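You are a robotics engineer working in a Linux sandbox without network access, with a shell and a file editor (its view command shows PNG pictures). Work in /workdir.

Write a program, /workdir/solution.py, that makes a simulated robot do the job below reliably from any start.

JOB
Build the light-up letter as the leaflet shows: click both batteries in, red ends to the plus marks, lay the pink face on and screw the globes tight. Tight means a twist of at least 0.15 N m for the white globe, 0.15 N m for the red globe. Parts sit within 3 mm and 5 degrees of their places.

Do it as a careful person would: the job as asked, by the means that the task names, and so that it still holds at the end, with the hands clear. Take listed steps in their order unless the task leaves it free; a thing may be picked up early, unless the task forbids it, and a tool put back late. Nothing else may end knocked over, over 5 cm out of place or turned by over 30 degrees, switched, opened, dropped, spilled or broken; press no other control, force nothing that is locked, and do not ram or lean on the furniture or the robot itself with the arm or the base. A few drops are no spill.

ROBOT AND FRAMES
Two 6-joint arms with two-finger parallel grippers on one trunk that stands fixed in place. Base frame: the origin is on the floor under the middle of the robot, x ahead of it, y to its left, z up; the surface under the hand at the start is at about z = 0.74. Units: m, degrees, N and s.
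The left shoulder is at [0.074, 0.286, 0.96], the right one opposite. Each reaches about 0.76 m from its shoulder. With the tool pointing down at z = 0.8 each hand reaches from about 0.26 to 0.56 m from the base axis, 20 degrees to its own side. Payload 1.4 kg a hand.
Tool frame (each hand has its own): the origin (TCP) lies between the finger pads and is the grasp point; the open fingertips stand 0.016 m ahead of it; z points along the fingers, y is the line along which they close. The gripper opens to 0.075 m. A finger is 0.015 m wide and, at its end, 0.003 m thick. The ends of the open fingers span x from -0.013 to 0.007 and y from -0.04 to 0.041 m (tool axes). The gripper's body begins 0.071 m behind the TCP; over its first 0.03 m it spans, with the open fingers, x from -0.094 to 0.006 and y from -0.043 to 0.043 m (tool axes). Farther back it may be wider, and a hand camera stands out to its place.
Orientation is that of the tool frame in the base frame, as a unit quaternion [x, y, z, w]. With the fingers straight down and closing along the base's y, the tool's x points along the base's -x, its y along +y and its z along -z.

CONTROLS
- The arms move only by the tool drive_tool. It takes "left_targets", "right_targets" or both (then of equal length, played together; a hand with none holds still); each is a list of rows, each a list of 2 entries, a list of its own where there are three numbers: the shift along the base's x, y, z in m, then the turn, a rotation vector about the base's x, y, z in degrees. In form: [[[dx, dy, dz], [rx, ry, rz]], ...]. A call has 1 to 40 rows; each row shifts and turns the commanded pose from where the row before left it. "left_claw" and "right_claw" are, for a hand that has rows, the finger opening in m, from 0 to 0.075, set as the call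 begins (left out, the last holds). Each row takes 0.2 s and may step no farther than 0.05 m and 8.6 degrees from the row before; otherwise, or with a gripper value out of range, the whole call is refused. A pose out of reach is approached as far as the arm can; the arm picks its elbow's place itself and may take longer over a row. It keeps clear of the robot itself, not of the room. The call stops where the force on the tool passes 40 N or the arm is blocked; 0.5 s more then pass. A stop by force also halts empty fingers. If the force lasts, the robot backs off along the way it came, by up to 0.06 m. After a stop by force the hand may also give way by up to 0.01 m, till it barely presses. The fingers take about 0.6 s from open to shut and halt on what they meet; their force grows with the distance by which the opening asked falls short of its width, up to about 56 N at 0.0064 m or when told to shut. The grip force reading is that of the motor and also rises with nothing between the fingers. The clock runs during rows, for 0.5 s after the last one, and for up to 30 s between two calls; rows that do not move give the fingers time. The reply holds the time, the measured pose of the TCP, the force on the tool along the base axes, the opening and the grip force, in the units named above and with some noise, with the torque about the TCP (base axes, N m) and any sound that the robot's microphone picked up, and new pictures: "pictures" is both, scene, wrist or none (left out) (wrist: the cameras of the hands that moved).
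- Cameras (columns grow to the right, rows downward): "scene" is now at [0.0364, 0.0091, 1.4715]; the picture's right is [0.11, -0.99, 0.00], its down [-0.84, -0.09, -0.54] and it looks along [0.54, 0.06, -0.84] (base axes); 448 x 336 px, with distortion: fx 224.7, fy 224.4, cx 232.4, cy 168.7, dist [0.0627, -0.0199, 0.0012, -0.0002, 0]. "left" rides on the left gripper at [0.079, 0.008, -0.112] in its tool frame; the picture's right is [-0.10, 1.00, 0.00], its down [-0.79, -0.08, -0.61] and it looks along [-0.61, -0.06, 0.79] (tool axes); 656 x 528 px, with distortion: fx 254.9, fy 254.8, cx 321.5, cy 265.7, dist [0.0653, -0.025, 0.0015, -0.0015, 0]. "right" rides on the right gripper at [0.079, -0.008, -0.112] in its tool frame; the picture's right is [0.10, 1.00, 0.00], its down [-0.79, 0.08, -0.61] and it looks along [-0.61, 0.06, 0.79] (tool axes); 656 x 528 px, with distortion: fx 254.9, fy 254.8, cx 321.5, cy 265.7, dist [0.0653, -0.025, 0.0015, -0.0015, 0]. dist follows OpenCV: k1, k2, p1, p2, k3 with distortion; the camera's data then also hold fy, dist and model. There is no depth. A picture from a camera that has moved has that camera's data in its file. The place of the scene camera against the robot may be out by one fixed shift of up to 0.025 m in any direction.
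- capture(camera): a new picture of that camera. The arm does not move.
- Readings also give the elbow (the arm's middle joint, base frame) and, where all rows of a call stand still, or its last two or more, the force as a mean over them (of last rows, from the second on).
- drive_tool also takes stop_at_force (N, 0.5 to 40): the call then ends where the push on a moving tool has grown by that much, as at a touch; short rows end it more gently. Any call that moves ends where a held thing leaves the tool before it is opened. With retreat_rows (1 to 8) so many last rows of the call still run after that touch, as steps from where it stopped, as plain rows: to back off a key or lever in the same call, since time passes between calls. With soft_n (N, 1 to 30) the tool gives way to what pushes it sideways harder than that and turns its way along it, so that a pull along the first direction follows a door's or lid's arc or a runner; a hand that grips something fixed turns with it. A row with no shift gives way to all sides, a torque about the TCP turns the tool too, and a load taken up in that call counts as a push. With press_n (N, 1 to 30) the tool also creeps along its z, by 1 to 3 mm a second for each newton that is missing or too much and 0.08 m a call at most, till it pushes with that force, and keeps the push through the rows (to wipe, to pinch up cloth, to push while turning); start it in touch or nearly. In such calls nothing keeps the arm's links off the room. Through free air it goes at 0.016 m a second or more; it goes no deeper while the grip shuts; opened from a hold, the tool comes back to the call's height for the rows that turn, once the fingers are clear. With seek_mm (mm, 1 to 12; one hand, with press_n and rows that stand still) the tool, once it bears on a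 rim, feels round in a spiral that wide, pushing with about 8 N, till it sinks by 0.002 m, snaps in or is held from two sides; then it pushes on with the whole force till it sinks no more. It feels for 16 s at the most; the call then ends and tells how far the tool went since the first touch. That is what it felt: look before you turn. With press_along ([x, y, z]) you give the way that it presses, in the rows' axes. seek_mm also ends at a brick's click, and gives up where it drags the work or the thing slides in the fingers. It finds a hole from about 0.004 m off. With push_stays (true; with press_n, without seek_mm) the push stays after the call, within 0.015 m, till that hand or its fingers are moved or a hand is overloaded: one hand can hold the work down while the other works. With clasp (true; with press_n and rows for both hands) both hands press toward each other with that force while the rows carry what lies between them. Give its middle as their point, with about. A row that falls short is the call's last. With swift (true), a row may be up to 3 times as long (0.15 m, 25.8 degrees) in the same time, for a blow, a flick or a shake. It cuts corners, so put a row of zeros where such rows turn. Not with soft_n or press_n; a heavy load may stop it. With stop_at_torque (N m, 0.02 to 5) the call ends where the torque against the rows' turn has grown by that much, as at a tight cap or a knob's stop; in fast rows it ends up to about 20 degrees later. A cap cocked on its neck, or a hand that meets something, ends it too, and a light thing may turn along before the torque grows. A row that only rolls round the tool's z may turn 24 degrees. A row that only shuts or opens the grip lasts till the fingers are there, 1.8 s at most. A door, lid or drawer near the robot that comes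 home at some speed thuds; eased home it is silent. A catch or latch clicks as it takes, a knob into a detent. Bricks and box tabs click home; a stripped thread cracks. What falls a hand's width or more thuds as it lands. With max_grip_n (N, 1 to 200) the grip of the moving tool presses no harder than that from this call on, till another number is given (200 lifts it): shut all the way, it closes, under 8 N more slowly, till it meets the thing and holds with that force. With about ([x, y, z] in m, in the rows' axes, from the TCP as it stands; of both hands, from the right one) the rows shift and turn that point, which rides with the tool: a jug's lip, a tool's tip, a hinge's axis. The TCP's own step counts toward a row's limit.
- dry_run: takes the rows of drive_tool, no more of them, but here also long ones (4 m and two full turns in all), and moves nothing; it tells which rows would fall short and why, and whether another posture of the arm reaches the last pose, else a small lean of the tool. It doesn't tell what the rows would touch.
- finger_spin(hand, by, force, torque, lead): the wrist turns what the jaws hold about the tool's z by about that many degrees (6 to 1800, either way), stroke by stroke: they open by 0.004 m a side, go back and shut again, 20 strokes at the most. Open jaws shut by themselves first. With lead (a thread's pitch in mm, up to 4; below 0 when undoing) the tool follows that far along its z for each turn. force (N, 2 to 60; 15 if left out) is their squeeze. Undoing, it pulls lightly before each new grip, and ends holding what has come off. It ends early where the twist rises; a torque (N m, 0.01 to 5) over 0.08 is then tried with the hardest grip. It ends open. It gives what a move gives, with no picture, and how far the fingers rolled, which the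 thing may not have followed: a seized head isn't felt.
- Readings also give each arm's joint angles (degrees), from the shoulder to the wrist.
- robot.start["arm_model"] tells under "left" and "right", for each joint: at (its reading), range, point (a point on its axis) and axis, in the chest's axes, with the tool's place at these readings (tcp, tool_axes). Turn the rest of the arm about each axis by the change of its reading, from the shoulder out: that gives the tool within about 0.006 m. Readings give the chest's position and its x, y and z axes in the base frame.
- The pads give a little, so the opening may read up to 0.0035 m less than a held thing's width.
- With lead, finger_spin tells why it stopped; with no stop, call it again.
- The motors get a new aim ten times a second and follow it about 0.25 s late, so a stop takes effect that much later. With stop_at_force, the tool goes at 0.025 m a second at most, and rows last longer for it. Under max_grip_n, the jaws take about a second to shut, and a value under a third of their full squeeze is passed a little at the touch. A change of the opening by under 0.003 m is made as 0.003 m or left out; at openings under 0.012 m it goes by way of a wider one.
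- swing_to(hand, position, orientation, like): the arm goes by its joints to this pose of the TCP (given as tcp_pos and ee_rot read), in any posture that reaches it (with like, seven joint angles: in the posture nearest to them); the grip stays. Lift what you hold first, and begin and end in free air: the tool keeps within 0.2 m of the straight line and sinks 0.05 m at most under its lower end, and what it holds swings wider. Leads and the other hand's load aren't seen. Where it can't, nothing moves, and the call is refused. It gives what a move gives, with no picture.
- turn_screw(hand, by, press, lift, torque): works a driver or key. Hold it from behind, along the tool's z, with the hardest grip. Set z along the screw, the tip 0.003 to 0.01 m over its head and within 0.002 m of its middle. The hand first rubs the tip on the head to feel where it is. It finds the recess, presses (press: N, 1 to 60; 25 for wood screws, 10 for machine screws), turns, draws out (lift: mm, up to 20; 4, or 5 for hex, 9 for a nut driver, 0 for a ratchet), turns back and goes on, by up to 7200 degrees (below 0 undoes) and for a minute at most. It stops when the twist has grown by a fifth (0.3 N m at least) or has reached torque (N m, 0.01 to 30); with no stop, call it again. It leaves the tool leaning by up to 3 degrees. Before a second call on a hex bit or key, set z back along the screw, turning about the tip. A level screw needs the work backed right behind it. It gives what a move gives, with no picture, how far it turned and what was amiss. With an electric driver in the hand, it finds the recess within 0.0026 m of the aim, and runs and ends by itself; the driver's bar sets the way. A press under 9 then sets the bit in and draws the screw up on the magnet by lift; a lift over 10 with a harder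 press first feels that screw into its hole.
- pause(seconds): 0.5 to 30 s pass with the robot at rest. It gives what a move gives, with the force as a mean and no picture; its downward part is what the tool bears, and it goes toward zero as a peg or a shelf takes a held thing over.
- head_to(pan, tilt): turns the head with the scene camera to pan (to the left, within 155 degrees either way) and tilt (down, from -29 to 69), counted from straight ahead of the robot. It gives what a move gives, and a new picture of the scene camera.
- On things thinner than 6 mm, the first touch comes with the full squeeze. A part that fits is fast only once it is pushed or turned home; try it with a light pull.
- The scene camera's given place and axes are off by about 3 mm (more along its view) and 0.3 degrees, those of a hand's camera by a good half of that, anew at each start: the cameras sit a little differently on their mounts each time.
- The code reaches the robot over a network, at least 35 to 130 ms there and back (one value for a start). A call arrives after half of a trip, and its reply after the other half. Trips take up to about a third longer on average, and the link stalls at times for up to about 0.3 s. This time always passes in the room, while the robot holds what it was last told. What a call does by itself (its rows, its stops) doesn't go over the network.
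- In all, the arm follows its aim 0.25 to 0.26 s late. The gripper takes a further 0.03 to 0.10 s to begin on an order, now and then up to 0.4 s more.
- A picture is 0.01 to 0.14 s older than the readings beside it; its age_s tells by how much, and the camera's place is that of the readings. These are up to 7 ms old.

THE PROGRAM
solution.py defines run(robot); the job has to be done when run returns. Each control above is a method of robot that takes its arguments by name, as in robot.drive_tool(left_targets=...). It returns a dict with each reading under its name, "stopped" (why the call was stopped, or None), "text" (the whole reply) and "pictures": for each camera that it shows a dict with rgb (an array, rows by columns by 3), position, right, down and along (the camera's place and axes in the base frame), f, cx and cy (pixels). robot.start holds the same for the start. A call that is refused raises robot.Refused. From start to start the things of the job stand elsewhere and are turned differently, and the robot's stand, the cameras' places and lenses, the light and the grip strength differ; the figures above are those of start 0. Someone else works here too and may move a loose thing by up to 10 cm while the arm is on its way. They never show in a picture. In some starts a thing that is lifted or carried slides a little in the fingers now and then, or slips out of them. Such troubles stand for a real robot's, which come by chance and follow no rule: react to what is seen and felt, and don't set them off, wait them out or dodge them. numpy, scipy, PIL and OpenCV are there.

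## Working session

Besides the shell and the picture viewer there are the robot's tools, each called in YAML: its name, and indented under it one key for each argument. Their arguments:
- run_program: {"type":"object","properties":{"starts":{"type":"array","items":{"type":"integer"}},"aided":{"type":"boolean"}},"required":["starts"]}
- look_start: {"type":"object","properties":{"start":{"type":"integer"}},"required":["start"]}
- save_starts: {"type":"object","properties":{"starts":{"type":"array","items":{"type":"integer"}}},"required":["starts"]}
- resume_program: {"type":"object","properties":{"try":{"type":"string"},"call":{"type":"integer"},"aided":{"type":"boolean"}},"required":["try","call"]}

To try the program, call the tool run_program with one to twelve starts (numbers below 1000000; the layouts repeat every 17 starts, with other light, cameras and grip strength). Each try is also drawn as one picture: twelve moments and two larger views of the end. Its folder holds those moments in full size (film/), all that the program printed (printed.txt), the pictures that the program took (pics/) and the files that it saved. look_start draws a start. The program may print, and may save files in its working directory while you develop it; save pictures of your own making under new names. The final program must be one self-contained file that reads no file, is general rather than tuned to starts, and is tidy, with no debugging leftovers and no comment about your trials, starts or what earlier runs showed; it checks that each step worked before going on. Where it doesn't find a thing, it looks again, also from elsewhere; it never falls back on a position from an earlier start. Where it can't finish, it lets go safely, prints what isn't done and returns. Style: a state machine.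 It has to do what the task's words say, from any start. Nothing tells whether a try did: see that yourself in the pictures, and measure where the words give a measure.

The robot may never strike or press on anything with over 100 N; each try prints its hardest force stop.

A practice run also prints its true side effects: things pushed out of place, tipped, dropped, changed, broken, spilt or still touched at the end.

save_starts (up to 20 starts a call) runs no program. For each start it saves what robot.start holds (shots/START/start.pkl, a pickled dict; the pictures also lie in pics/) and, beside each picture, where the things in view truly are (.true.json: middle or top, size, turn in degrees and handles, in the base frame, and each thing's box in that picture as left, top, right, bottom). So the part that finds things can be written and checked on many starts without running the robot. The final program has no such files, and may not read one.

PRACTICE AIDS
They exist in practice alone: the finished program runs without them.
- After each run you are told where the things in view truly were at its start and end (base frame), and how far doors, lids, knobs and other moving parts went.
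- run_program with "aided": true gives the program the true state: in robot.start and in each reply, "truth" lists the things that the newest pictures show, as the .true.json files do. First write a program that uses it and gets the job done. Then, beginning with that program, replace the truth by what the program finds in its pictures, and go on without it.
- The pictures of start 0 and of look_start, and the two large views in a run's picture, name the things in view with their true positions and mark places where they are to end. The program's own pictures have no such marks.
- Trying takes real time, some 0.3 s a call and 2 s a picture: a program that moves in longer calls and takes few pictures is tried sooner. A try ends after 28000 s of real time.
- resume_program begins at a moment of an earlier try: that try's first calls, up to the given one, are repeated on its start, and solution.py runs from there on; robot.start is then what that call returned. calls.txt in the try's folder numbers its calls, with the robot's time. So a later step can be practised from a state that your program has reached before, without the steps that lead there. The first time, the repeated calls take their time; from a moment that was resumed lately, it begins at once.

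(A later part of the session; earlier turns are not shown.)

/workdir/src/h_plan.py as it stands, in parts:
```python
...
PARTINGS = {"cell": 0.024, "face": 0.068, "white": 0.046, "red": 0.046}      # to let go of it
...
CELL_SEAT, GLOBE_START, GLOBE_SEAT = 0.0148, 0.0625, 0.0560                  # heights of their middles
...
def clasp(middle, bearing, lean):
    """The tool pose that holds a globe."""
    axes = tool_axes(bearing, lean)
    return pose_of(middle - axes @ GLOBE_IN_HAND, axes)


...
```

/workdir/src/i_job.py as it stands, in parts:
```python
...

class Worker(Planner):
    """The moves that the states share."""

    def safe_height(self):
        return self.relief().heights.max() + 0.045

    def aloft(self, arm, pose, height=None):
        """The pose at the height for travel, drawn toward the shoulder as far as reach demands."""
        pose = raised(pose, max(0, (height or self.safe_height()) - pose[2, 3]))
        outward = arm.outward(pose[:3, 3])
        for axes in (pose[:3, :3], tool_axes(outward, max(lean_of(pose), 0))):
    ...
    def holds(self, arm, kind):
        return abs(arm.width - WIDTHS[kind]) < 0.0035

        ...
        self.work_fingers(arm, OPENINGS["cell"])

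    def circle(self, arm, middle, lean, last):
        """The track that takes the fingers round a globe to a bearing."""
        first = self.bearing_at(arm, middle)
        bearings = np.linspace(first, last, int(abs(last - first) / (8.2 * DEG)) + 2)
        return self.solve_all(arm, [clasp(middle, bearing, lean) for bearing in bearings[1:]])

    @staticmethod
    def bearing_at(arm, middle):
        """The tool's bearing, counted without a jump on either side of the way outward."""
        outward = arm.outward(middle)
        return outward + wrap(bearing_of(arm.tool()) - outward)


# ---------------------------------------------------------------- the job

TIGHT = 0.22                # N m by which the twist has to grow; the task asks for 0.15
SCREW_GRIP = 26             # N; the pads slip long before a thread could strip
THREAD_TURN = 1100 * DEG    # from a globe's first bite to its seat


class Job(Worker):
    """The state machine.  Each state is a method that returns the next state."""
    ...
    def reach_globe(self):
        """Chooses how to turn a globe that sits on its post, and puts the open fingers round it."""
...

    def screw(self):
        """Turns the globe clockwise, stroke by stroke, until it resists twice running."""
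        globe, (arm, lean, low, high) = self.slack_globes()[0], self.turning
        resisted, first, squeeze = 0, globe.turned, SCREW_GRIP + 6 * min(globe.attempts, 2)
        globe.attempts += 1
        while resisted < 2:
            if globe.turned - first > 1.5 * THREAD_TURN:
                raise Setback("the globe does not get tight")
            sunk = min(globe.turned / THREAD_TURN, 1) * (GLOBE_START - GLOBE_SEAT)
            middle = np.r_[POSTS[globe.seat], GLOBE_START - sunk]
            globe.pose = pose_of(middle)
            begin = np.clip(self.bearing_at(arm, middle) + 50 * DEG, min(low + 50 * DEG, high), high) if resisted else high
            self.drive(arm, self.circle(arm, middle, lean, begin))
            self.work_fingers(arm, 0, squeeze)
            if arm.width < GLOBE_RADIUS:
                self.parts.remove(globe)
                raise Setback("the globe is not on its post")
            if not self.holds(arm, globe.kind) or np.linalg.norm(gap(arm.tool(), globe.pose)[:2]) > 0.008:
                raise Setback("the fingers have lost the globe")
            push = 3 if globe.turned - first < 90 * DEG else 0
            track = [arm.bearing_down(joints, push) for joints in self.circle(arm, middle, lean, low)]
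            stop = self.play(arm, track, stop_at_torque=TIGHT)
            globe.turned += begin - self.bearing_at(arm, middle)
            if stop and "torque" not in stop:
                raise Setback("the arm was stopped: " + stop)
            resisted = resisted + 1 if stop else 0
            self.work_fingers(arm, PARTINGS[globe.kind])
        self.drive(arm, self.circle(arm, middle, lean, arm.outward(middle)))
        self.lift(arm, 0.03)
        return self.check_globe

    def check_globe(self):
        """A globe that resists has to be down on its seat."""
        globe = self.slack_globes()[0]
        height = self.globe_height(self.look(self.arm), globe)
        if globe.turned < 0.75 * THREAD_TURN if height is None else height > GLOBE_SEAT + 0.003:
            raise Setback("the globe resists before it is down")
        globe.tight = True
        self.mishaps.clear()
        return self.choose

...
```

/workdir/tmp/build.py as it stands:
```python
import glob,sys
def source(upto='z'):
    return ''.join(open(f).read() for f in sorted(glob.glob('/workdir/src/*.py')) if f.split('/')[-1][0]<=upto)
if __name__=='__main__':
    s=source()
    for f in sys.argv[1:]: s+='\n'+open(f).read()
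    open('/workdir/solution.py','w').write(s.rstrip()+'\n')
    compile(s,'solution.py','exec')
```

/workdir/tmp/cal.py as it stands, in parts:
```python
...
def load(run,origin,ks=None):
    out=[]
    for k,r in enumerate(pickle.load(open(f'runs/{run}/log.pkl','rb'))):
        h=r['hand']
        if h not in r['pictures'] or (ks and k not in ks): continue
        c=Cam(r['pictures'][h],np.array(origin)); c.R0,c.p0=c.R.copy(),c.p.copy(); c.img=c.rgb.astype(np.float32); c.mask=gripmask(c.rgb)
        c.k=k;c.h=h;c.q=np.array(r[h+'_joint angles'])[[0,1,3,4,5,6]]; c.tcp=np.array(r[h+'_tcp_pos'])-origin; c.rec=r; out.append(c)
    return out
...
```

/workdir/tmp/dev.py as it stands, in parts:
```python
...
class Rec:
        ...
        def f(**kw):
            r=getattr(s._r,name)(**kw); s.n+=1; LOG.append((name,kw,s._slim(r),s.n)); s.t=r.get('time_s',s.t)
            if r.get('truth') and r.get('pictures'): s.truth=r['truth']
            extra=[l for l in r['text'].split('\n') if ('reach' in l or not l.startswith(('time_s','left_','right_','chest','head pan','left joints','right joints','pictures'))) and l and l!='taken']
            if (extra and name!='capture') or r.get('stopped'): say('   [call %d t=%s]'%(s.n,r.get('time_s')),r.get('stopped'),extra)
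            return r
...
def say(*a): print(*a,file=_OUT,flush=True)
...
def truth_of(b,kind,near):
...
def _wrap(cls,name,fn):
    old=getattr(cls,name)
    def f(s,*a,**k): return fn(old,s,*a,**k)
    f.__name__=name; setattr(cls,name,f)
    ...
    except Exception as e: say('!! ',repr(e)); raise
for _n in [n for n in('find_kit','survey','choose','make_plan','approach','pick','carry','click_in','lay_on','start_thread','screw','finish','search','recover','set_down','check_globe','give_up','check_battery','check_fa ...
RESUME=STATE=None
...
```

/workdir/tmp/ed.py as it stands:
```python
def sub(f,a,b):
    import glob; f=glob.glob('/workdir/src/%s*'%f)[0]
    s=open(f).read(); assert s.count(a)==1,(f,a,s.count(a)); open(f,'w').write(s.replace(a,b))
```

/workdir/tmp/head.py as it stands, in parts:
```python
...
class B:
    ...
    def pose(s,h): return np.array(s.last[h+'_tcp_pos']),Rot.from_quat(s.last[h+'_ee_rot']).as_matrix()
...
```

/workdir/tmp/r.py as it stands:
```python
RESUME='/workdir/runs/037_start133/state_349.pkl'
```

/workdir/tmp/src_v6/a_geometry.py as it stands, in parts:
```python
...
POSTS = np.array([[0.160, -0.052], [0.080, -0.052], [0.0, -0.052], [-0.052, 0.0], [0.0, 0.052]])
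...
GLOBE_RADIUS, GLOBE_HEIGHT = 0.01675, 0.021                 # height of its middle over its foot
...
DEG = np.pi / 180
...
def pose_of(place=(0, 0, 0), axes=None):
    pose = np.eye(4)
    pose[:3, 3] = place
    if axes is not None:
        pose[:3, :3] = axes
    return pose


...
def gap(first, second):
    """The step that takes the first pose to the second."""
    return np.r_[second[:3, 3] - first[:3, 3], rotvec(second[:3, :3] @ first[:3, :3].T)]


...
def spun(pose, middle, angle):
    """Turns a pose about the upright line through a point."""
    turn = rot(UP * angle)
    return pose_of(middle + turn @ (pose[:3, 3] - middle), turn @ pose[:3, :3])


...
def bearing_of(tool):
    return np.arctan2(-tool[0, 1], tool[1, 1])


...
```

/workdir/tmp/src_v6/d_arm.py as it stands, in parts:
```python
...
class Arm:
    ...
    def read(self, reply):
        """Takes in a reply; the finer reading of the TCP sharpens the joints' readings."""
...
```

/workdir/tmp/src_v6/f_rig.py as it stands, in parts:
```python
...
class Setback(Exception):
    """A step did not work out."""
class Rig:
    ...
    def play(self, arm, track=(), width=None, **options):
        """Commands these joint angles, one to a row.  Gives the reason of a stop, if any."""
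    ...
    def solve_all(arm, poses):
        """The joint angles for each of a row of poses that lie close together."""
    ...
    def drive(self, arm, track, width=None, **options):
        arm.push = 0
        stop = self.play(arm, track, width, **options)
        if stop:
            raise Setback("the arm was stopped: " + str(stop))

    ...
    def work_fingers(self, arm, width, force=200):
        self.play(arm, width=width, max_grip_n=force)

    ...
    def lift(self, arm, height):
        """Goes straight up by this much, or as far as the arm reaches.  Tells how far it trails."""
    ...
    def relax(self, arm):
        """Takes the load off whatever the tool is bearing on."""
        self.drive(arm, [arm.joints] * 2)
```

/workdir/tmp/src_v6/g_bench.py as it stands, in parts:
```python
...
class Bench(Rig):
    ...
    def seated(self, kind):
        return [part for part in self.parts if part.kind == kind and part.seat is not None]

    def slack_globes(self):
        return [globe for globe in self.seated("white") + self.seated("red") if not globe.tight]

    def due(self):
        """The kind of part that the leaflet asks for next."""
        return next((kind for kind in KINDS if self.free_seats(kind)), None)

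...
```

View /workdir/runs/039_start153/film.png

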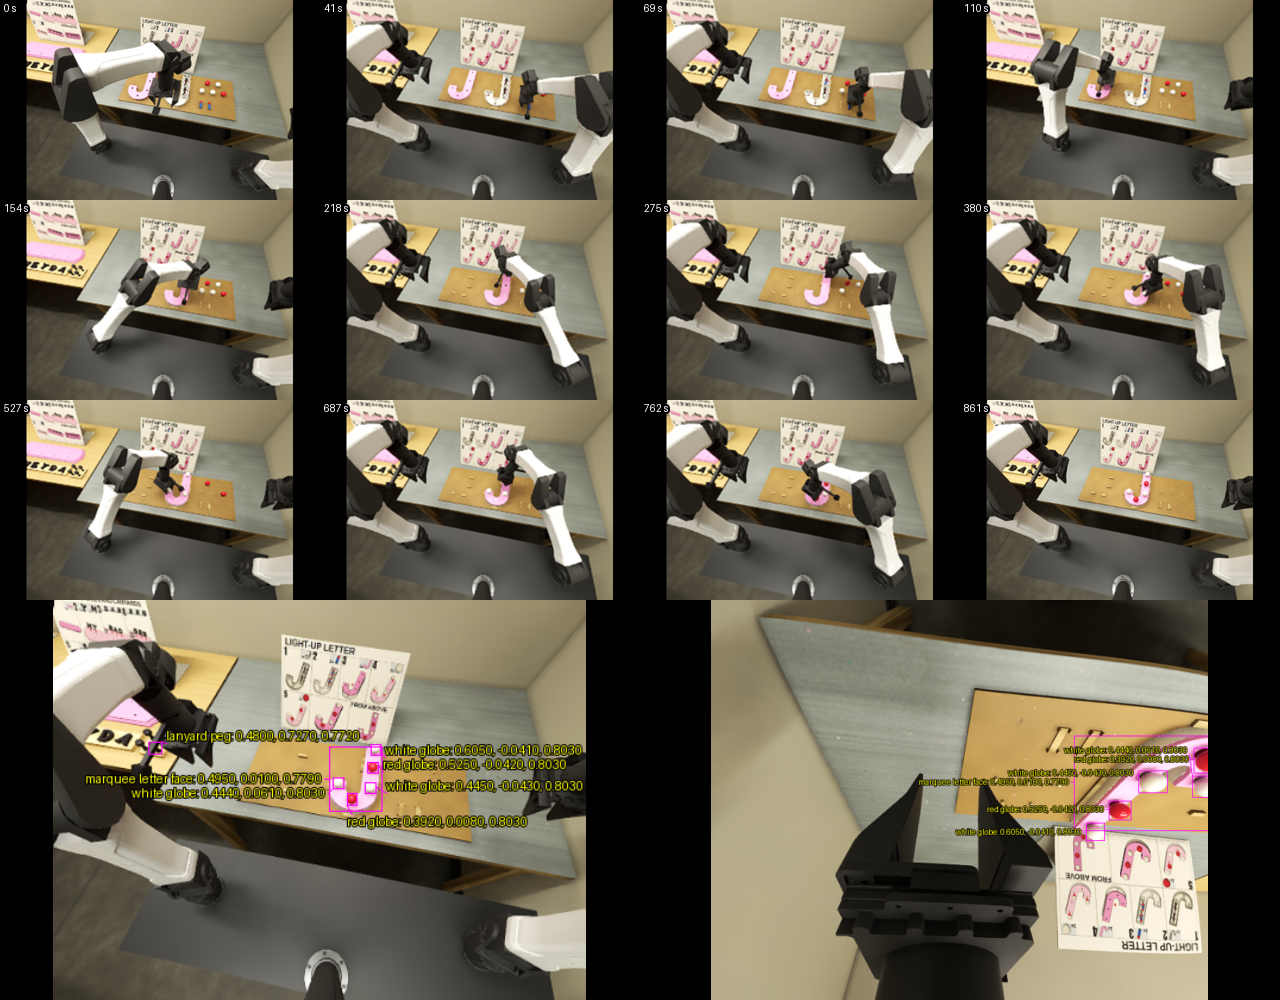

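```bash
cd /workdir; grep -n -B12 -A40 "held thing left" runs/039_start153/trace.txt | cut -c1-170 | head -90; grep -c "torque grew" runs/039_*/trace.txt; tail -5 runs/039_start152/trace.txt | cut -c1-150
```

```text
75-== approach 52 t=91.6 face0 left lean 20 b -0 cost 1.3
76-   look 55 L 194 1.00 [0.4 0.5 0.2] [-0.2 -0.1 0.0]
77-     fit white  15 0.38 by [1.5 -5.2 0.0] [0.0 0.0 0.0] at [67.5 -20.2 21.0]  
78-     fit white  7 0.19 by [3.7 5.4 0.1] [0.0 0.0 0.0] at [3.7 383.4 21.1]  
79-== pick 55 t=99.2 
80-    settle 56 (1) err [0.2 0.5 -0.5] [0.1 0.2 0.2]  F [ 0.7 -0.1  0.7] Mz 0.04 w 75.0 g 0 
81-   look 57 L 137 1.00 [-0.3 -0.1 0.0] [0.0 -0.0 -0.1]
82-     fit face  202 0.90 by [-1.2 1.5 1.6] [0.2 -0.2 0.3] at [-0.4 256.5 10.9] [0.2 -0.3 -0.0] 
83-    descend 59 (2) err [-0.4 1.1 0.2] [0.2 -0.1 0.3]  F [-3.7  1.1  1.8] Mz 0.03 w 75.0 g 0 
84-    work_fingers 60 (1) tcp [24.7 205.0 23.7] b 0  F [ 0.31 -0.22  1.26] Mz -0.01 w 53.4 g 56 
85-    lift 61 (1) tcp [21.7 206.4 38.0] b 0 load [-3.6 257.9 25.5] F [ 0.7 -0.2 -3. ] Mz 0.02 w 53.4 g 56 trail 3.7
86-== carry 61 t=109.7 
87:   [call 63 t=112.9] stopped in row 4 (left hand): the held thing left the tool; the commanded pose is now the measured one ['stopped in row 4 (left hand): the held th
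88:!!  Setback('the arm was stopped: stopped in row 4 (left hand): the held thing left the tool; the commanded pose is now the measured one')
89-== recover 63 t=112.9 
90-    work_fingers 64 (1) tcp [23.8 104.0 91.5] b -0  F [ 0.59 -0.21 -0.44] Mz -0.02 w 12.0 g 0 
91-    lift 65 (1) tcp [23.8 105.3 92.2] b -0  F [-0.9  0.7 -1.3] Mz 0.03 w 12.0 g 0 trail 1.8
92-   look 67 L 277 0.99 [-0.0 -0.2 -0.5] [0.0 -0.0 0.0]
93-     fit red  17 0.28 by [14.0 -16.5 0.7] [0.0 0.0 0.0] at [128.0 -184.5 21.7]  
94-== choose 67 t=116.5 
95-== search 67 t=116.5 
96-   look 69 L 302 0.99 [0.1 -0.8 0.2] [-0.2 -0.1 0.1]
97-     fit face  183 1.00 by [-2.1 0.3 2.8] [7.5 0.0 -0.0] at [-4.1 208.3 10.8] [7.5 0.0 -0.0] 
98-== choose 69 t=119.9 
99-== make_plan 69 t=119.9 
100-== approach 69 t=119.9 face0 left lean 30 b -0 cost 4.5
101-   look 71 L 218 1.00 [0.3 1.5 -0.9] [0.1 0.0 -0.1]
102-     fit white  13 0.38 by [4.2 -12.2 0.3] [0.0 0.0 0.0] at [55.2 -24.2 21.3]  
103-     fit white  14 0.45 by [6.8 -3.3 0.2] [0.0 0.0 0.0] at [195.8 281.7 21.2]  
104-== pick 71 t=123.3 
105-    settle 72 (1) err [-1.1 0.3 -1.9] [0.2 0.1 0.1]  F [ 1.  -0.2  0.4] Mz 0.02 w 75.0 g 0 
106-   look 73 L 139 0.92 [-0.2 -0.4 -0.6] [-0.0 0.0 -0.0]
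107-     fit face  217 0.96 by [-0.7 -0.0 -0.0] [0.3 -0.2 0.1] at [-4.8 208.3 10.8] [7.8 -0.1 0.1] 
108-    descend 75 (2) err [1.2 -1.1 0.5] [-0.2 -0.3 -0.0]  F [0.9 0.1 0.5] Mz -0.02 w 75.0 g 0 
109-    work_fingers 76 (1) tcp [22.0 154.0 21.8] b 0  F [ 0.67 -0.33  1.09] Mz -0.02 w 52.9 g 56 
110-    lift 77 (1) tcp [18.9 154.6 36.2] b 0 load [-8.0 208.9 26.0] F [ 0.   0.7 -5. ] Mz 0.01 w 52.9 g 56 trail 3.6
111-== carry 77 t=133.7 
112-   look 80 L 3 1.00 [0.9 1.3 -0.1] [0.1 0.0 0.1]
113-   look 80 B 30 0.97 [0.9 1.3 0.3] [0.1 -0.0 -0.1]
114-     fit face held 174 0.86 by [-0.1 -0.2 -0.3] [0.0 0.0 -0.0] at [-2.0 3.4 76.1] [-0.2 0.4 -0.2] 
115-    settle 83 (3) err [-1.4 -0.7 -1.7] [0.2 0.3 -0.3] load [-1.2 -0.5 56.2] F [ 0.3 -0.3 -0.6] Mz -0.03 w 52.9 g 56 
116-   look 84 L 6 1.00 [-0.1 0.1 -0.1] [0.0 0.0 0.0]
117-   look 84 B 30 0.97 [-0.2 0.0 0.0] [0.0 -0.0 -0.0]
118-     fit face held 176 0.87 by [0.1 -0.0 -0.1] [0.0 -0.1 0.0] at [-1.3 -0.5 56.2] [0.2 0.3 -0.3] 
119-== lay_on 84 t=146.6 
120-    press 85 (1) err [-1.8 0.3 -1.6] [0.4 0.5 -0.2] load [-1.8 0.5 26.6] F [ 5.6 -4.7  0.5] Mz -0.02 w 52.9 g 56 
121-    work_fingers 87 (1) tcp [26.1 -51.4 45.6] b 0 load [-0.7 0.9 27.4] F [ 1.52 -1.54 -0.53] Mz 0.01 w 67.9 g 0 
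122-    lift 88 (1) tcp [28.0 -52.4 81.0] b 0  F [-0.3  0.4 -1.5] Mz -0.03 w 67.9 g 0 trail -0.4
123-== check_face 88 t=153.8 
124-   look 89 L 15 0.83 [0.0 -0.6 0.0] [-0.0 -0.0 -0.0]
125-   look 89 B 43 0.93 [-0.0 -0.5 -0.2] [-0.0 0.0 -0.0]
126-     fit face  187 0.95 by [0.2 -0.4 -0.9] [-0.4 -0.6 0.1] at [-0.5 0.6 26.4] [0.0 -0.2 -0.1] 
127-== choose 89 t=154.6 
128-== make_plan 89 t=154.6 
runs/039_start133/trace.txt:10
runs/039_start150/trace.txt:10
runs/039_start151/trace.txt:10
runs/039_start152/trace.txt:10
runs/039_start153/trace.txt:10
runs/039_start154/trace.txt:10
runs/039_start155/trace.txt:10
runs/039_start156/trace.txt:10
runs/039_start157/trace.txt:10
runs/039_start158/trace.txt:10
runs/039_start161/trace.txt:10
runs/039_start164/trace.txt:10
== check_globe 343 t=773.4 
   look 344 L 127 0.98 [-0.3 -1.8 -0.2] [-0.1 0.0 0.2]
     fit red  60 1.00 by [-0.6 0.7 -0.8] [0.0 0.0 0.0] at [-52.6 0.7 55.2]  
== choose 344 t=774.2 
== finish 344 t=774.2 
```

```bash
cd /workdir; cat > tmp/x3.py <<'E'
def main(b):
    for seat,way in ((3,-1),(4,-1),(2,1)):
        globe=[g for g in b.seated('white')+b.seated('red') if g.seat==seat][0]
        for g in b.parts: g.tight=True
        globe.tight=False; globe.attempts=0
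        Job.reach_globe(b); arm,lean,low,high=b.turning; middle=globe.pose[:3,3]
        b.work_fingers(arm,0,200)
        def yaw():
            b.play(arm,pictures='both'); T=[t for t in b.reply['truth'] if 'globe' in t['name']]
            sh=[t['yaw'] for t in b.reply['truth'] if 'face' in t['name']]
            t=min(T,key=lambda t:np.hypot(t['centre'][0]-.3455-middle[0],t['centre'][1]+.04-middle[1])); return t['yaw'],sh
        tool=arm.tool(); b0=bearing_of(tool); print('post',seat,arm.side,'lean',round(lean/DEG),yaw())
        for k in range(1,15):
            j=b.solve_all(arm,[spun(tool,middle,way*k*1.5*DEG)])[0]
            b.play(arm,[j,j,j]); m=arm.moment[2]
            print('  cmd %.1f hand %.1f Mz %.2f'%(way*k*1.5,(bearing_of(arm.tool())-b0)/DEG,m),yaw())
            if abs(m)>.55: break
        b.relax(arm); b.work_fingers(arm,.046); print('  after',yaw()); b.lift(arm,.03)
E
echo "RESUME='/workdir/runs/039_start152/state_344.pkl'" > tmp/r.py; python3 tmp/build.py tmp/dev.py tmp/r.py tmp/x3.py
```

```text
(no output)
```

resume_program:
  try: "039_start152"
  call: 344
  aided: true

```text
start 152: the program ran to its end; ended at 909 s after 119 calls; force stops 0; side effects: none; picture: runs/040_start152/film.png
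truly, at the start (base frame, m): marquee letter face middle [0.396, 0.215, 0.763], turned 0.0 degrees; battery middle [0.312, -0.205, 0.76], turned 0.0 degrees; battery middle [0.312, -0.26, 0.76], turned 0.0 degrees; white globe middle [0.412, -0.205, 0.768], turned -90.0 degrees; red globe middle [0.412, -0.345, 0.768], turned -90.0 degrees; white globe middle [0.412, -0.275, 0.768], turned -90.0 degrees; red globe middle [0.482, -0.24, 0.768], turned -90.0 degrees; white globe middle [0.482, -0.31, 0.768], turned -90.0 degrees; marquee letter shell middle [0.396, -0.04, 0.773], turned 0.0 degrees; marquee letter work board middle [0.397, -0.04, 0.75], turned -90.0 degrees
truly, at the end (base frame, m): marquee letter face middle [0.397, -0.041, 0.779], turned 1.0 degrees; battery middle [0.466, -0.092, 0.764], turned 1.0 degrees; battery middle [0.386, -0.093, 0.764], turned 1.0 degrees; white globe middle [0.346, -0.094, 0.803], turned -45.0 degrees; red globe middle [0.293, -0.042, 0.803], turned -39.0 degrees; white globe middle [0.344, 0.01, 0.803], turned -52.0 degrees; red globe middle [0.426, -0.092, 0.803], turned -69.0 degrees; white globe middle [0.506, -0.091, 0.803], turned -60.0 degrees; marquee letter shell middle [0.396, -0.041, 0.773], turned 1.0 degrees; marquee letter work board middle [0.397, -0.04, 0.75], turned -90.0 degrees; lanyard peg middle [0.38, 0.677, 0.772], turned -90.0 degrees; lanyard peg middle [0.43, 0.677, 0.772], turned -90.0 degrees; marquee letter leaflet middle [0.7, 0.031, 0.873], turned -92.0 degrees; drying block middle [0.405, 0.702, 0.748], turned -90.0 degrees
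post 3 right lean 0 (-28.0, [0.0])
  cmd -1.5 hand -0.2 Mz 0.08 (-29.0, [0.0])
  cmd -3.0 hand -1.1 Mz 0.17 (-29.0, [0.0])
  cmd -4.5 hand -1.9 Mz 0.24 (-30.0, [-1.0])
  cmd -6.0 hand -3.1 Mz 0.24 (-31.0, [-1.0])
  cmd -7.5 hand -4.6 Mz 0.28 (-33.0, [-1.0])
  cmd -9.0 hand -5.6 Mz 0.35 (-34.0, [-1.0])
  cmd -10.5 hand -6.9 Mz 0.40 (-35.0, [-1.0])
  cmd -12.0 hand -7.8 Mz 0.46 (-36.0, [-1.0])
  cmd -13.5 hand -9.3 Mz 0.43 (-37.0, [-1.0])
  cmd -15.0 hand -10.2 Mz 0.51 (-38.0, [-1.0])
  cmd -16.5 hand -11.5 Mz 0.50 (-40.0, [-1.0])
  cmd -18.0 hand -12.6 Mz 0.60 (-41.0, [-1.0])
  after (-41.0, [-1.0])
post 4 right lean 0 (-46.0, [-1.0])
  cmd -1.5 hand -0.3 Mz 0.17 (-46.0, [-1.0])
  cmd -3.0 hand -0.5 Mz 0.23 (-46.0, [-1.0])
  cmd -4.5 hand -1.4 Mz 0.36 (-47.0, [-1.0])
  cmd -6.0 hand -2.2 Mz 0.42 (-48.0, [-1.0])
  cmd -7.5 hand -3.6 Mz 0.41 (-49.0, [-1.0])
  cmd -9.0 hand -4.9 Mz 0.44 (-50.0, [-1.0])
  cmd -10.5 hand -6.1 Mz 0.45 (-51.0, [-1.0])
  cmd -12.0 hand -7.5 Mz 0.53 (-52.0, [-1.0])
  cmd -13.5 hand -8.9 Mz 0.54 (-52.0, [-1.0])
  cmd -15.0 hand -10.6 Mz 0.47 (-53.0, [-1.0])
  cmd -16.5 hand -12.3 Mz 0.50 (-53.0, [-1.0])
  cmd -18.0 hand -14.2 Mz 0.41 (-54.0, [-1.0])
  cmd -19.5 hand -15.7 Mz 0.46 (-54.0, [-1.0])
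  cmd -21.0 hand -17.5 Mz 0.38 (-54.0, [-1.0])
  after (-54.0, [-1.0])
post 2 right lean 0 (-65.0, [-1.0])
  cmd 1.5 hand 0.8 Mz -0.05 (-64.0, [0.0])
  cmd 3.0 hand 1.6 Mz -0.13 (-63.0, [0.0])
  cmd 4.5 hand 2.6 Mz -0.13 (-62.0, [1.0])
  cmd 6.0 hand 4.3 Mz -0.15 (-61.0, [1.0])
  cmd 7.5 hand 6.3 Mz -0.14 (-59.0, [1.0])
  cmd 9.0 hand 7.6 Mz -0.11 (-57.0, [1.0])
  cmd 10.5 hand 9.4 Mz -0.10 (-56.0, [1.0])
  cmd 12.0 hand 10.9 Mz -0.10 (-54.0, [1.0])
  cmd 13.5 hand 12.5 Mz -0.06 (-53.0, [1.0])
  cmd 15.0 hand 14.3 Mz -0.02 (-51.0, [1.0])
  cmd 16.5 hand 15.7 Mz -0.08 (-49.0, [1.0])
  cmd 18.0 hand 17.4 Mz -0.04 (-48.0, [1.0])
  cmd 19.5 hand 18.8 Mz -0.06 (-46.0, [1.0])
  cmd 21.0 hand 20.2 Mz -0.07 (-45.0, [1.0])
  after (-45.0, [1.0])
```

```bash
cd /workdir; grep -i heard runs/040_start152/trace.txt; cat > tmp/x3.py <<'E'
def main(b):
    for seat in (2,):
        globe=[g for g in b.seated('white')+b.seated('red') if g.seat==seat][0]
        for g in b.parts: g.tight=True
        globe.tight=False; globe.attempts=0
        Job.reach_globe(b); arm,lean,low,high=b.turning; middle=globe.pose[:3,3]
        b.work_fingers(arm,0,200)
        def yaw():
            b.play(arm,pictures='wrist'); T=[t for t in b.reply['truth'] if 'globe' in t['name']]
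            sh=[t['yaw'] for t in b.reply['truth'] if 'face' in t['name']]
            t=min(T,key=lambda t:np.hypot(t['centre'][0]-.3455-middle[0],t['centre'][1]+.04-middle[1])); return int(t['yaw']),int(sh[0]) if sh else None
        tool=arm.tool(); b0=bearing_of(tool); print('post',seat,arm.side,'lean',round(lean/DEG),yaw(),arm.moment)
        def go(cs,lim):
            out=[]
            for c in cs:
                j=b.solve_all(arm,[spun(tool,middle,c*DEG)])[0]
                b.play(arm,[j]); m=[arm.moment[2]]; h=(bearing_of(arm.tool())-b0)/DEG
                b.play(arm); m.append(arm.moment[2]); y=yaw(); m.append(arm.moment[2])
                out.append('%d:%.1f(%.1f) %.2f/%.2f %s'%(c,h,c-h,m[0],np.mean(m[1:]),y))
                if abs(np.mean(m))>lim: break
            print(' | '.join(out)); return c
        c=go(range(2,33,2),.6); c=go(range(c-2,-40,-2),.5); c=go(range(c+2,33,2),.6)
        b.relax(arm); b.work_fingers(arm,.046); print('  after',yaw()); b.lift(arm,.03)
E
python3 tmp/build.py tmp/dev.py tmp/r.py tmp/x3.py
```

```text
(no output)
```

resume_program:
  try: "039_start152"
  call: 344
  aided: true

```text
start 152: the program ran to its end; ended at 945 s after 199 calls; force stops 0; side effects: none; picture: runs/041_start152/film.png
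truly, at the start (base frame, m): marquee letter face middle [0.396, 0.215, 0.763], turned 0.0 degrees; battery middle [0.312, -0.205, 0.76], turned 0.0 degrees; battery middle [0.312, -0.26, 0.76], turned 0.0 degrees; white globe middle [0.412, -0.205, 0.768], turned -90.0 degrees; red globe middle [0.412, -0.345, 0.768], turned -90.0 degrees; white globe middle [0.412, -0.275, 0.768], turned -90.0 degrees; red globe middle [0.482, -0.24, 0.768], turned -90.0 degrees; white globe middle [0.482, -0.31, 0.768], turned -90.0 degrees; marquee letter shell middle [0.396, -0.04, 0.773], turned 0.0 degrees; marquee letter work board middle [0.397, -0.04, 0.75], turned -90.0 degrees
truly, at the end (base frame, m): marquee letter face middle [0.397, -0.042, 0.779], turned 1.0 degrees; white globe middle [0.346, -0.094, 0.803], turned -36.0 degrees; red globe middle [0.293, -0.043, 0.803], turned -28.0 degrees; white globe middle [0.344, 0.01, 0.803], turned -44.0 degrees; red globe middle [0.426, -0.092, 0.803], turned -69.0 degrees; white globe middle [0.506, -0.091, 0.803], turned -60.0 degrees; marquee letter shell middle [0.396, -0.041, 0.773], turned 1.0 degrees; marquee letter work board middle [0.397, -0.04, 0.75], turned -90.0 degrees; lanyard peg middle [0.38, 0.677, 0.772], turned -90.0 degrees; lanyard peg middle [0.43, 0.677, 0.772], turned -90.0 degrees; marquee letter leaflet middle [0.7, 0.031, 0.873], turned -92.0 degrees; drying block middle [0.405, 0.702, 0.748], turned -90.0 degrees
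post 2 right lean 0 (-64, 0) [0.03 0.03 0.05]
2:0.9(1.1) -0.07/-0.12 (-63, 1) | 4:2.3(1.7) -0.10/-0.15 (-62, 1) | 6:4.7(1.3) -0.19/-0.14 (-60, 1) | 8:7.0(1.0) -0.07/-0.10 (-57, 1) | 10:8.8(1.2) -0.07/-0.08 (-56, 1) | 12:11.2(0.8) -0.07/-0.07 (-53, 1) | 14:13.3(0.7) -0.02/-0.10 (-51, 1) | 16:15.6(0.4) -0.08/-0.06 (-49, 1) | 18:17.2(0.8) -0.06/-0.06 (-47, 1) | 20:19.6(0.4) -0.05/-0.05 (-45, 1) | 22:21.5(0.5) -0.05/-0.06 (-43, 1) | 24:23.4(0.6) -0.06/-0.07 (-41, 1) | 26:25.6(0.4) -0.04/-0.04 (-39, 1) | 28:27.4(0.6) -0.03/-0.05 (-37, 1) | 30:29.3(0.7) -0.05/-0.07 (-35, 1) | 32:31.6(0.4) -0.07/-0.03 (-33, 1)
30:30.7(-0.7) 0.03/0.06 (-34, 1) | 28:29.0(-1.0) 0.06/0.07 (-35, 1) | 26:26.8(-0.8) 0.08/0.08 (-37, 1) | 24:24.8(-0.8) 0.05/0.08 (-39, 1) | 22:22.9(-0.9) 0.04/0.07 (-41, 1) | 20:21.0(-1.0) 0.07/0.06 (-43, 1) | 18:19.3(-1.3) 0.04/0.06 (-45, 0) | 16:16.8(-0.8) 0.08/0.03 (-48, 0) | 14:15.0(-1.0) 0.07/0.05 (-50, 0) | 12:13.1(-1.1) 0.04/0.07 (-51, 0) | 10:11.3(-1.3) 0.05/0.09 (-53, 0) | 8:9.3(-1.3) 0.05/0.11 (-55, 0) | 6:7.5(-1.5) 0.10/0.12 (-57, -1) | 4:5.5(-1.5) 0.09/0.14 (-59, -1) | 2:4.0(-2.0) 0.12/0.15 (-60, -1) | 0:2.3(-2.3) 0.17/0.18 (-62, -1) | -2:0.5(-2.5) 0.22/0.20 (-64, -1) | -4:-1.1(-2.9) 0.39/0.26 (-66, -1) | -6:-2.7(-3.3) 0.44/0.32 (-67, -1) | -8:-4.1(-3.9) 0.39/0.33 (-69, -1) | -10:-5.9(-4.1) 0.39/0.38 (-70, -1) | -12:-7.6(-4.4) 0.50/0.45 (-72, -1) | -14:-9.1(-4.9) 0.59/0.46 (-74, -1)
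-12:-9.4(-2.6) 0.29/0.30 (-74, -1) | -10:-9.3(-0.7) 0.04/0.11 (-74, -1) | -8:-8.5(0.5) -0.07/-0.04 (-73, 0) | -6:-7.4(1.4) -0.15/-0.15 (-72, 1) | -4:-5.9(1.9) -0.22/-0.22 (-72, 1) | -2:-4.6(2.6) -0.29/-0.26 (-71, 1) | 0:-3.2(3.2) -0.37/-0.30 (-70, 1) | 2:-0.9(2.9) -0.33/-0.27 (-68, 1) | 4:1.4(2.6) -0.30/-0.23 (-66, 1) | 6:3.7(2.3) -0.23/-0.19 (-64, 1) | 8:6.5(1.5) -0.15/-0.15 (-61, 1) | 10:8.5(1.5) -0.16/-0.10 (-59, 1) | 12:10.7(1.3) -0.07/-0.10 (-57, 1) | 14:13.0(1.0) -0.09/-0.08 (-55, 1) | 16:15.2(0.8) -0.07/-0.08 (-52, 1) | 18:17.7(0.3) -0.01/-0.07 (-50, 1) | 20:19.4(0.6) -0.04/-0.05 (-48, 1) | 22:21.6(0.4) -0.07/-0.06 (-46, 1) | 24:23.8(0.2) -0.09/-0.06 (-44, 1) | 26:25.2(0.8) -0.09/-0.07 (-42, 1) | 28:27.2(0.8) -0.03/-0.09 (-40, 1) | 30:29.8(0.2) -0.05/-0.02 (-38, 1) | 32:31.5(0.5) -0.06/-0.05 (-36, 1)
  after (-36, 1)
```

```bash
cd /workdir/tmp; cat > t63.py <<'E'
import re,glob,pickle,sys,numpy as np
def press_yaws(d):
    T=open(d+'/trace.txt').read().split('\n'); L=pickle.load(open(d+'/log.pkl','rb')); V={v['n']:v for v in pickle.load(open(d+'/views.pkl','rb'))}
    B=lambda t:np.degrees(np.arctan2(-t[0,1],t[1,1])); out={}; st=None
    for l in T:
        if l.startswith('=='):
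            w=l.split(); st=w[1]
            if st=='approach': name=w[4]
        m=re.match(r'\s*work_fingers \d+ \(\d+\) tcp \[(.*?)\] b (\S+)',l)
        if m and st=='pick': b0=float(m[2])
        m=re.match(r'\s*look (\d+)',l)
        if m and st=='start_thread': out[name]=round(-90+B(V[int(m[1])]['tool'])-b0)
    return out
for d in sorted(glob.glob('../runs/%03d_*'%int(sys.argv[1]))): print(d[8:],press_yaws(d))
E
python3 t63.py 39; ls ../runs/039_start152; grep -h -o " g [0-9]* trail" ../runs/03[3-9]_*/trace.txt | sort | uniq -c
```

```text
039_start133 {'white0': -64, 'white2': -48, 'white4': -41, 'red1': -53, 'red3': -32}
039_start150 {'white0': -64, 'white2': -48, 'white4': -41, 'red1': -66, 'red3': -33}
039_start151 {'white0': -48, 'white2': -43, 'white4': -47, 'red1': -59, 'red3': -33}
039_start152 {'white0': -43, 'white2': -48, 'white4': -27, 'red1': -48, 'red3': -15}
039_start153 {'white0': -64, 'white2': -52, 'white4': -29, 'red1': -51, 'red3': -26}
039_start154 {'white0': -52, 'white2': -47, 'white4': -44, 'red1': -52, 'red3': -30}
039_start155 {'white0': -50, 'white2': -40, 'white4': -60, 'red1': -55, 'red3': -30}
039_start156 {'white0': -45, 'white2': -49, 'white4': -28, 'red1': -49, 'red3': -18}
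039_start157 {'white0': -67, 'white2': -45, 'white4': -30, 'red1': -52, 'red3': -28}
039_start158 {'white0': -53, 'white2': -52, 'white4': -35, 'red1': -40, 'red3': -36}
039_start161 {'white0': -75, 'white2': -45, 'white4': -32, 'red1': -58, 'red3': -28}
039_start164 {'white0': -50, 'white2': -47, 'white4': -18, 'red1': -45, 'red3': -21}
calls.txt
film
film.png
log.pkl
pics
printed.txt
solution.py
state_0.pkl
state_125.pkl
state_126.pkl
state_129.pkl
state_136.pkl
state_14.pkl
state_147.pkl
state_152.pkl
state_16.pkl
state_182.pkl
state_183.pkl
state_186.pkl
state_194.pkl
state_199.pkl
state_204.pkl
state_22.pkl
state_234.pkl
state_235.pkl
state_238.pkl
state_246.pkl
state_253.pkl
state_258.pkl
state_28.pkl
state_288.pkl
state_289.pkl
state_292.pkl
state_298.pkl
state_304.pkl
state_309.pkl
state_32.pkl
state_33.pkl
state_343.pkl
state_344.pkl
state_36.pkl
state_42.pkl
state_48.pkl
state_52.pkl
state_53.pkl
state_56.pkl
state_62.pkl
state_69.pkl
state_73.pkl
state_74.pkl
state_77.pkl
state_83.pkl
state_90.pkl
state_95.pkl
trace.txt
views.pkl
    405  g 0 trail
      1  g 1 trail
      1  g 34 trail
      1  g 36 trail
      1  g 37 trail
      1  g 39 trail
     11  g 50 trail
     60  g 51 trail
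     25  g 52 trail
      1  g 53 trail
     20  g 54 trail
     69  g 55 trail
     65  g 56 trail
     53  g 57 trail
     30  g 58 trail
     49  g 59 trail
      4  g 60 trail
```

```bash
cd /workdir; cat > tmp/e1.py <<'E'
exec(open('/workdir/tmp/ed.py').read())
s=open('/workdir/src/i_job.py').read()
a=s.index('    def screw(self):'); b=s.index('    def check_globe(self):')
s=s[:a]+'''    def screw(self):
        """Spins the globe down, stroke by stroke, until it resists."""
        globe, (arm, lean, low, high) = self.slack_globes()[0], self.turning
        first, squeeze = globe.turned, SPIN_GRIP + 6 * min(globe.attempts, 2)
        globe.attempts += 1
        while globe.turned - first < 1.5 * THREAD_TURN:
            self.clasp_globe(arm, globe, high, lean, squeeze)
            if self.twist(arm, globe, low, lean, SNUG, push=3 if globe.turned - first < 90 * DEG else 0):
                return self.tighten
        raise Setback("the globe does not come to its seat")

    def tighten(self):
        """Turns it on with the hardest grip, so slowly that the twist felt is the twist that stays."""
        globe, (arm, lean, low, high) = self.slack_globes()[0], self.turning
        outward = arm.outward(globe.pose[:3, 3])
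        torque = max(TIGHT - 0.04 * (globe.attempts - 1), 0.7 * TIGHT)
        self.clasp_globe(arm, globe, min(outward + 15 * DEG, high), lean, 200)
        if not self.twist(arm, globe, max(outward - 24 * DEG, low), lean, torque, pace=DEG):
            raise Setback("the globe does not get tight")
        self.lift(arm, 0.03)
        return self.check_globe

'''+s[b:]
a=s.index('    def circle(self'); b=s.index('    @staticmethod\n    def bearing_at')
s=s[:a]+'''    def circle(self, arm, middle, lean, last, pace=8.2 * DEG):
        """The track that takes the fingers round a globe to a bearing."""
        first = self.bearing_at(arm, middle)
        bearings = np.linspace(first, last, int(abs(last - first) / pace) + 2)
        return self.solve_all(arm, [clasp(middle, bearing, lean) for bearing in bearings[1:]])

    def clasp_globe(self, arm, globe, bearing, lean, squeeze):
        """Goes round a globe on its post to a bearing, and grips it."""
        sunk = min(globe.turned / THREAD_TURN, 1) * (GLOBE_START - GLOBE_SEAT)
        globe.pose = pose_of(np.r_[POSTS[globe.seat], GLOBE_START - sunk])
        self.drive(arm, self.circle(arm, globe.pose[:3, 3], lean, bearing))
        self.work_fingers(arm, 0, squeeze)
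        if arm.width < GLOBE_RADIUS:
            self.parts.remove(globe)
            raise Setback("the globe is not on its post")
        if not self.holds(arm, globe.kind) or np.linalg.norm(gap(arm.tool(), globe.pose)[:2]) > 0.008:
            raise Setback("the fingers have lost the globe")

    def twist(self, arm, globe, bearing, lean, torque, pace=8.2 * DEG, push=0):
        """Turns a globe clockwise to a bearing and lets go.  Tells whether it resisted with this torque."""
        middle = globe.pose[:3, 3]
        begin, track = self.bearing_at(arm, middle), self.circle(arm, middle, lean, bearing, pace)
        pushes = np.minimum(np.arange(len(track))[::-1], push)
        stop = self.play(arm, list(map(arm.bearing_down, track, pushes)), stop_at_torque=torque)
        globe.turned += begin - self.bearing_at(arm, middle)
        if stop and "torque" not in stop:
            raise Setback("the arm was stopped: " + stop)
        self.work_fingers(arm, PARTINGS[globe.kind])
        return bool(stop)

'''+s[b:]
s=s.replace('''TIGHT = 0.22                # N m by which the twist has to grow; the task asks for 0.15
SCREW_GRIP = 26             # N; the pads slip long before a thread could strip
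THREAD_TURN = 1100 * DEG    # from a globe's first bite to its seat

''','')
s=s.replace('''

class Worker(Planner):''','''
SNUG, TIGHT = 0.2, 0.34     # N m: the twist that tells a globe's seat, and the last one; the task asks for 0.15
SPIN_GRIP = 26              # N; in a fast stroke the pads slip before the thread could strip
THREAD_TURN = 1100 * DEG    # from a globe's first bite to its seat


class Worker(Planner):''')
s=s.replace('''# ---------------------------------------------------------------- the job

class''','''# ---------------------------------------------------------------- the job

class''')
open('/workdir/src/i_job.py','w').write(s)
d=open('/workdir/tmp/dev.py').read().replace("'start_thread','screw',","'start_thread','screw','tighten',"); open('/workdir/tmp/dev.py','w').write(d)
E
python3 tmp/e1.py; sed -n 1,16p src/i_job.py; grep -n -A6 "\- the job" src/i_job.py
cat > tmp/meas.py <<'E'
def _fin(old,s):
    if s.due() is None and not s.slack_globes() and s.robot.truth:
        try:
            for globe in sorted(s.seated('white')+s.seated('red'),key=lambda g:g.seat):
                globe.tight=False; globe.attempts=0
                Job.reach_globe(s); arm,lean,low,high=s.turning; middle=globe.pose[:3,3]
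                def yaw():
                    s.play(arm,pictures='both'); R=s.reply['truth']; T=[t for t in R if 'globe' in t['name']]
                    sh=[t['yaw'] for t in R if 'face' in t['name']]
                    t=min(T,key=lambda t:np.linalg.norm((np.array(t['centre'])-truth_of.o-middle)[:2])); return int(t['yaw']-(sh[0] if sh else 0))
                y0=yaw(); o=arm.outward(middle)
                s.clasp_globe(arm,globe,o-15*DEG,lean,200); out=[]
                for c in range(-12,25,3):
                    s.play(arm,s.circle(arm,middle,lean,o+c*DEG)[-1:]); m=arm.moment@arm.tool()[:3,2]/np.cos(lean); out.append('%d:%.2f'%(yaw()-y0,m))
                say('MEAS post',globe.seat,arm.side,'lean %.0f'%(lean/DEG),'yaw',y0,' '.join(out))
                s.relax(arm); s.work_fingers(arm,.046); s.lift(arm,.03); globe.tight=True
        except Setback as e: say('MEAS fail',e)
    return old(s)
_wrap(Job,'finish',_fin)
E
python3 tmp/build.py tmp/dev.py tmp/meas.py
```

```text
# ---------------------------------------------------------------- skills

# Views over the left half of the board, mirrored for the right: place, turn and lean of the hand.
SURVEY = (((-0.02, 0.16, 0.19), 0, 0), ((0.03, 0.03, 0.13), -40, 25), ((0.04, 0.05, 0.11), 25, 25))
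TOUR = (((-0.04, 0.28, 0.17), 0, 0), ((0.06, 0.26, 0.15), -35, 10), ((0.06, 0.22, 0.15), 40, 10),
        ((-0.05, 0.08, 0.17), 0, 0), ((0.08, 0.06, 0.15), 0, 10), ((-0.02, 0.18, 0.17), 90, 0))

SNUG, TIGHT = 0.2, 0.34     # N m: the twist that tells a globe's seat, and the last one; the task asks for 0.15
SPIN_GRIP = 26              # N; in a fast stroke the pads slip before the thread could strip
THREAD_TURN = 1100 * DEG    # from a globe's first bite to its seat


class Worker(Planner):
    """The moves that the states share."""
133:# ---------------------------------------------------------------- the job
134-
135-
136-class Job(Worker):
137-    """The state machine.  Each state is a method that returns the next state."""
138-
139-    def __init__(self, robot):
```

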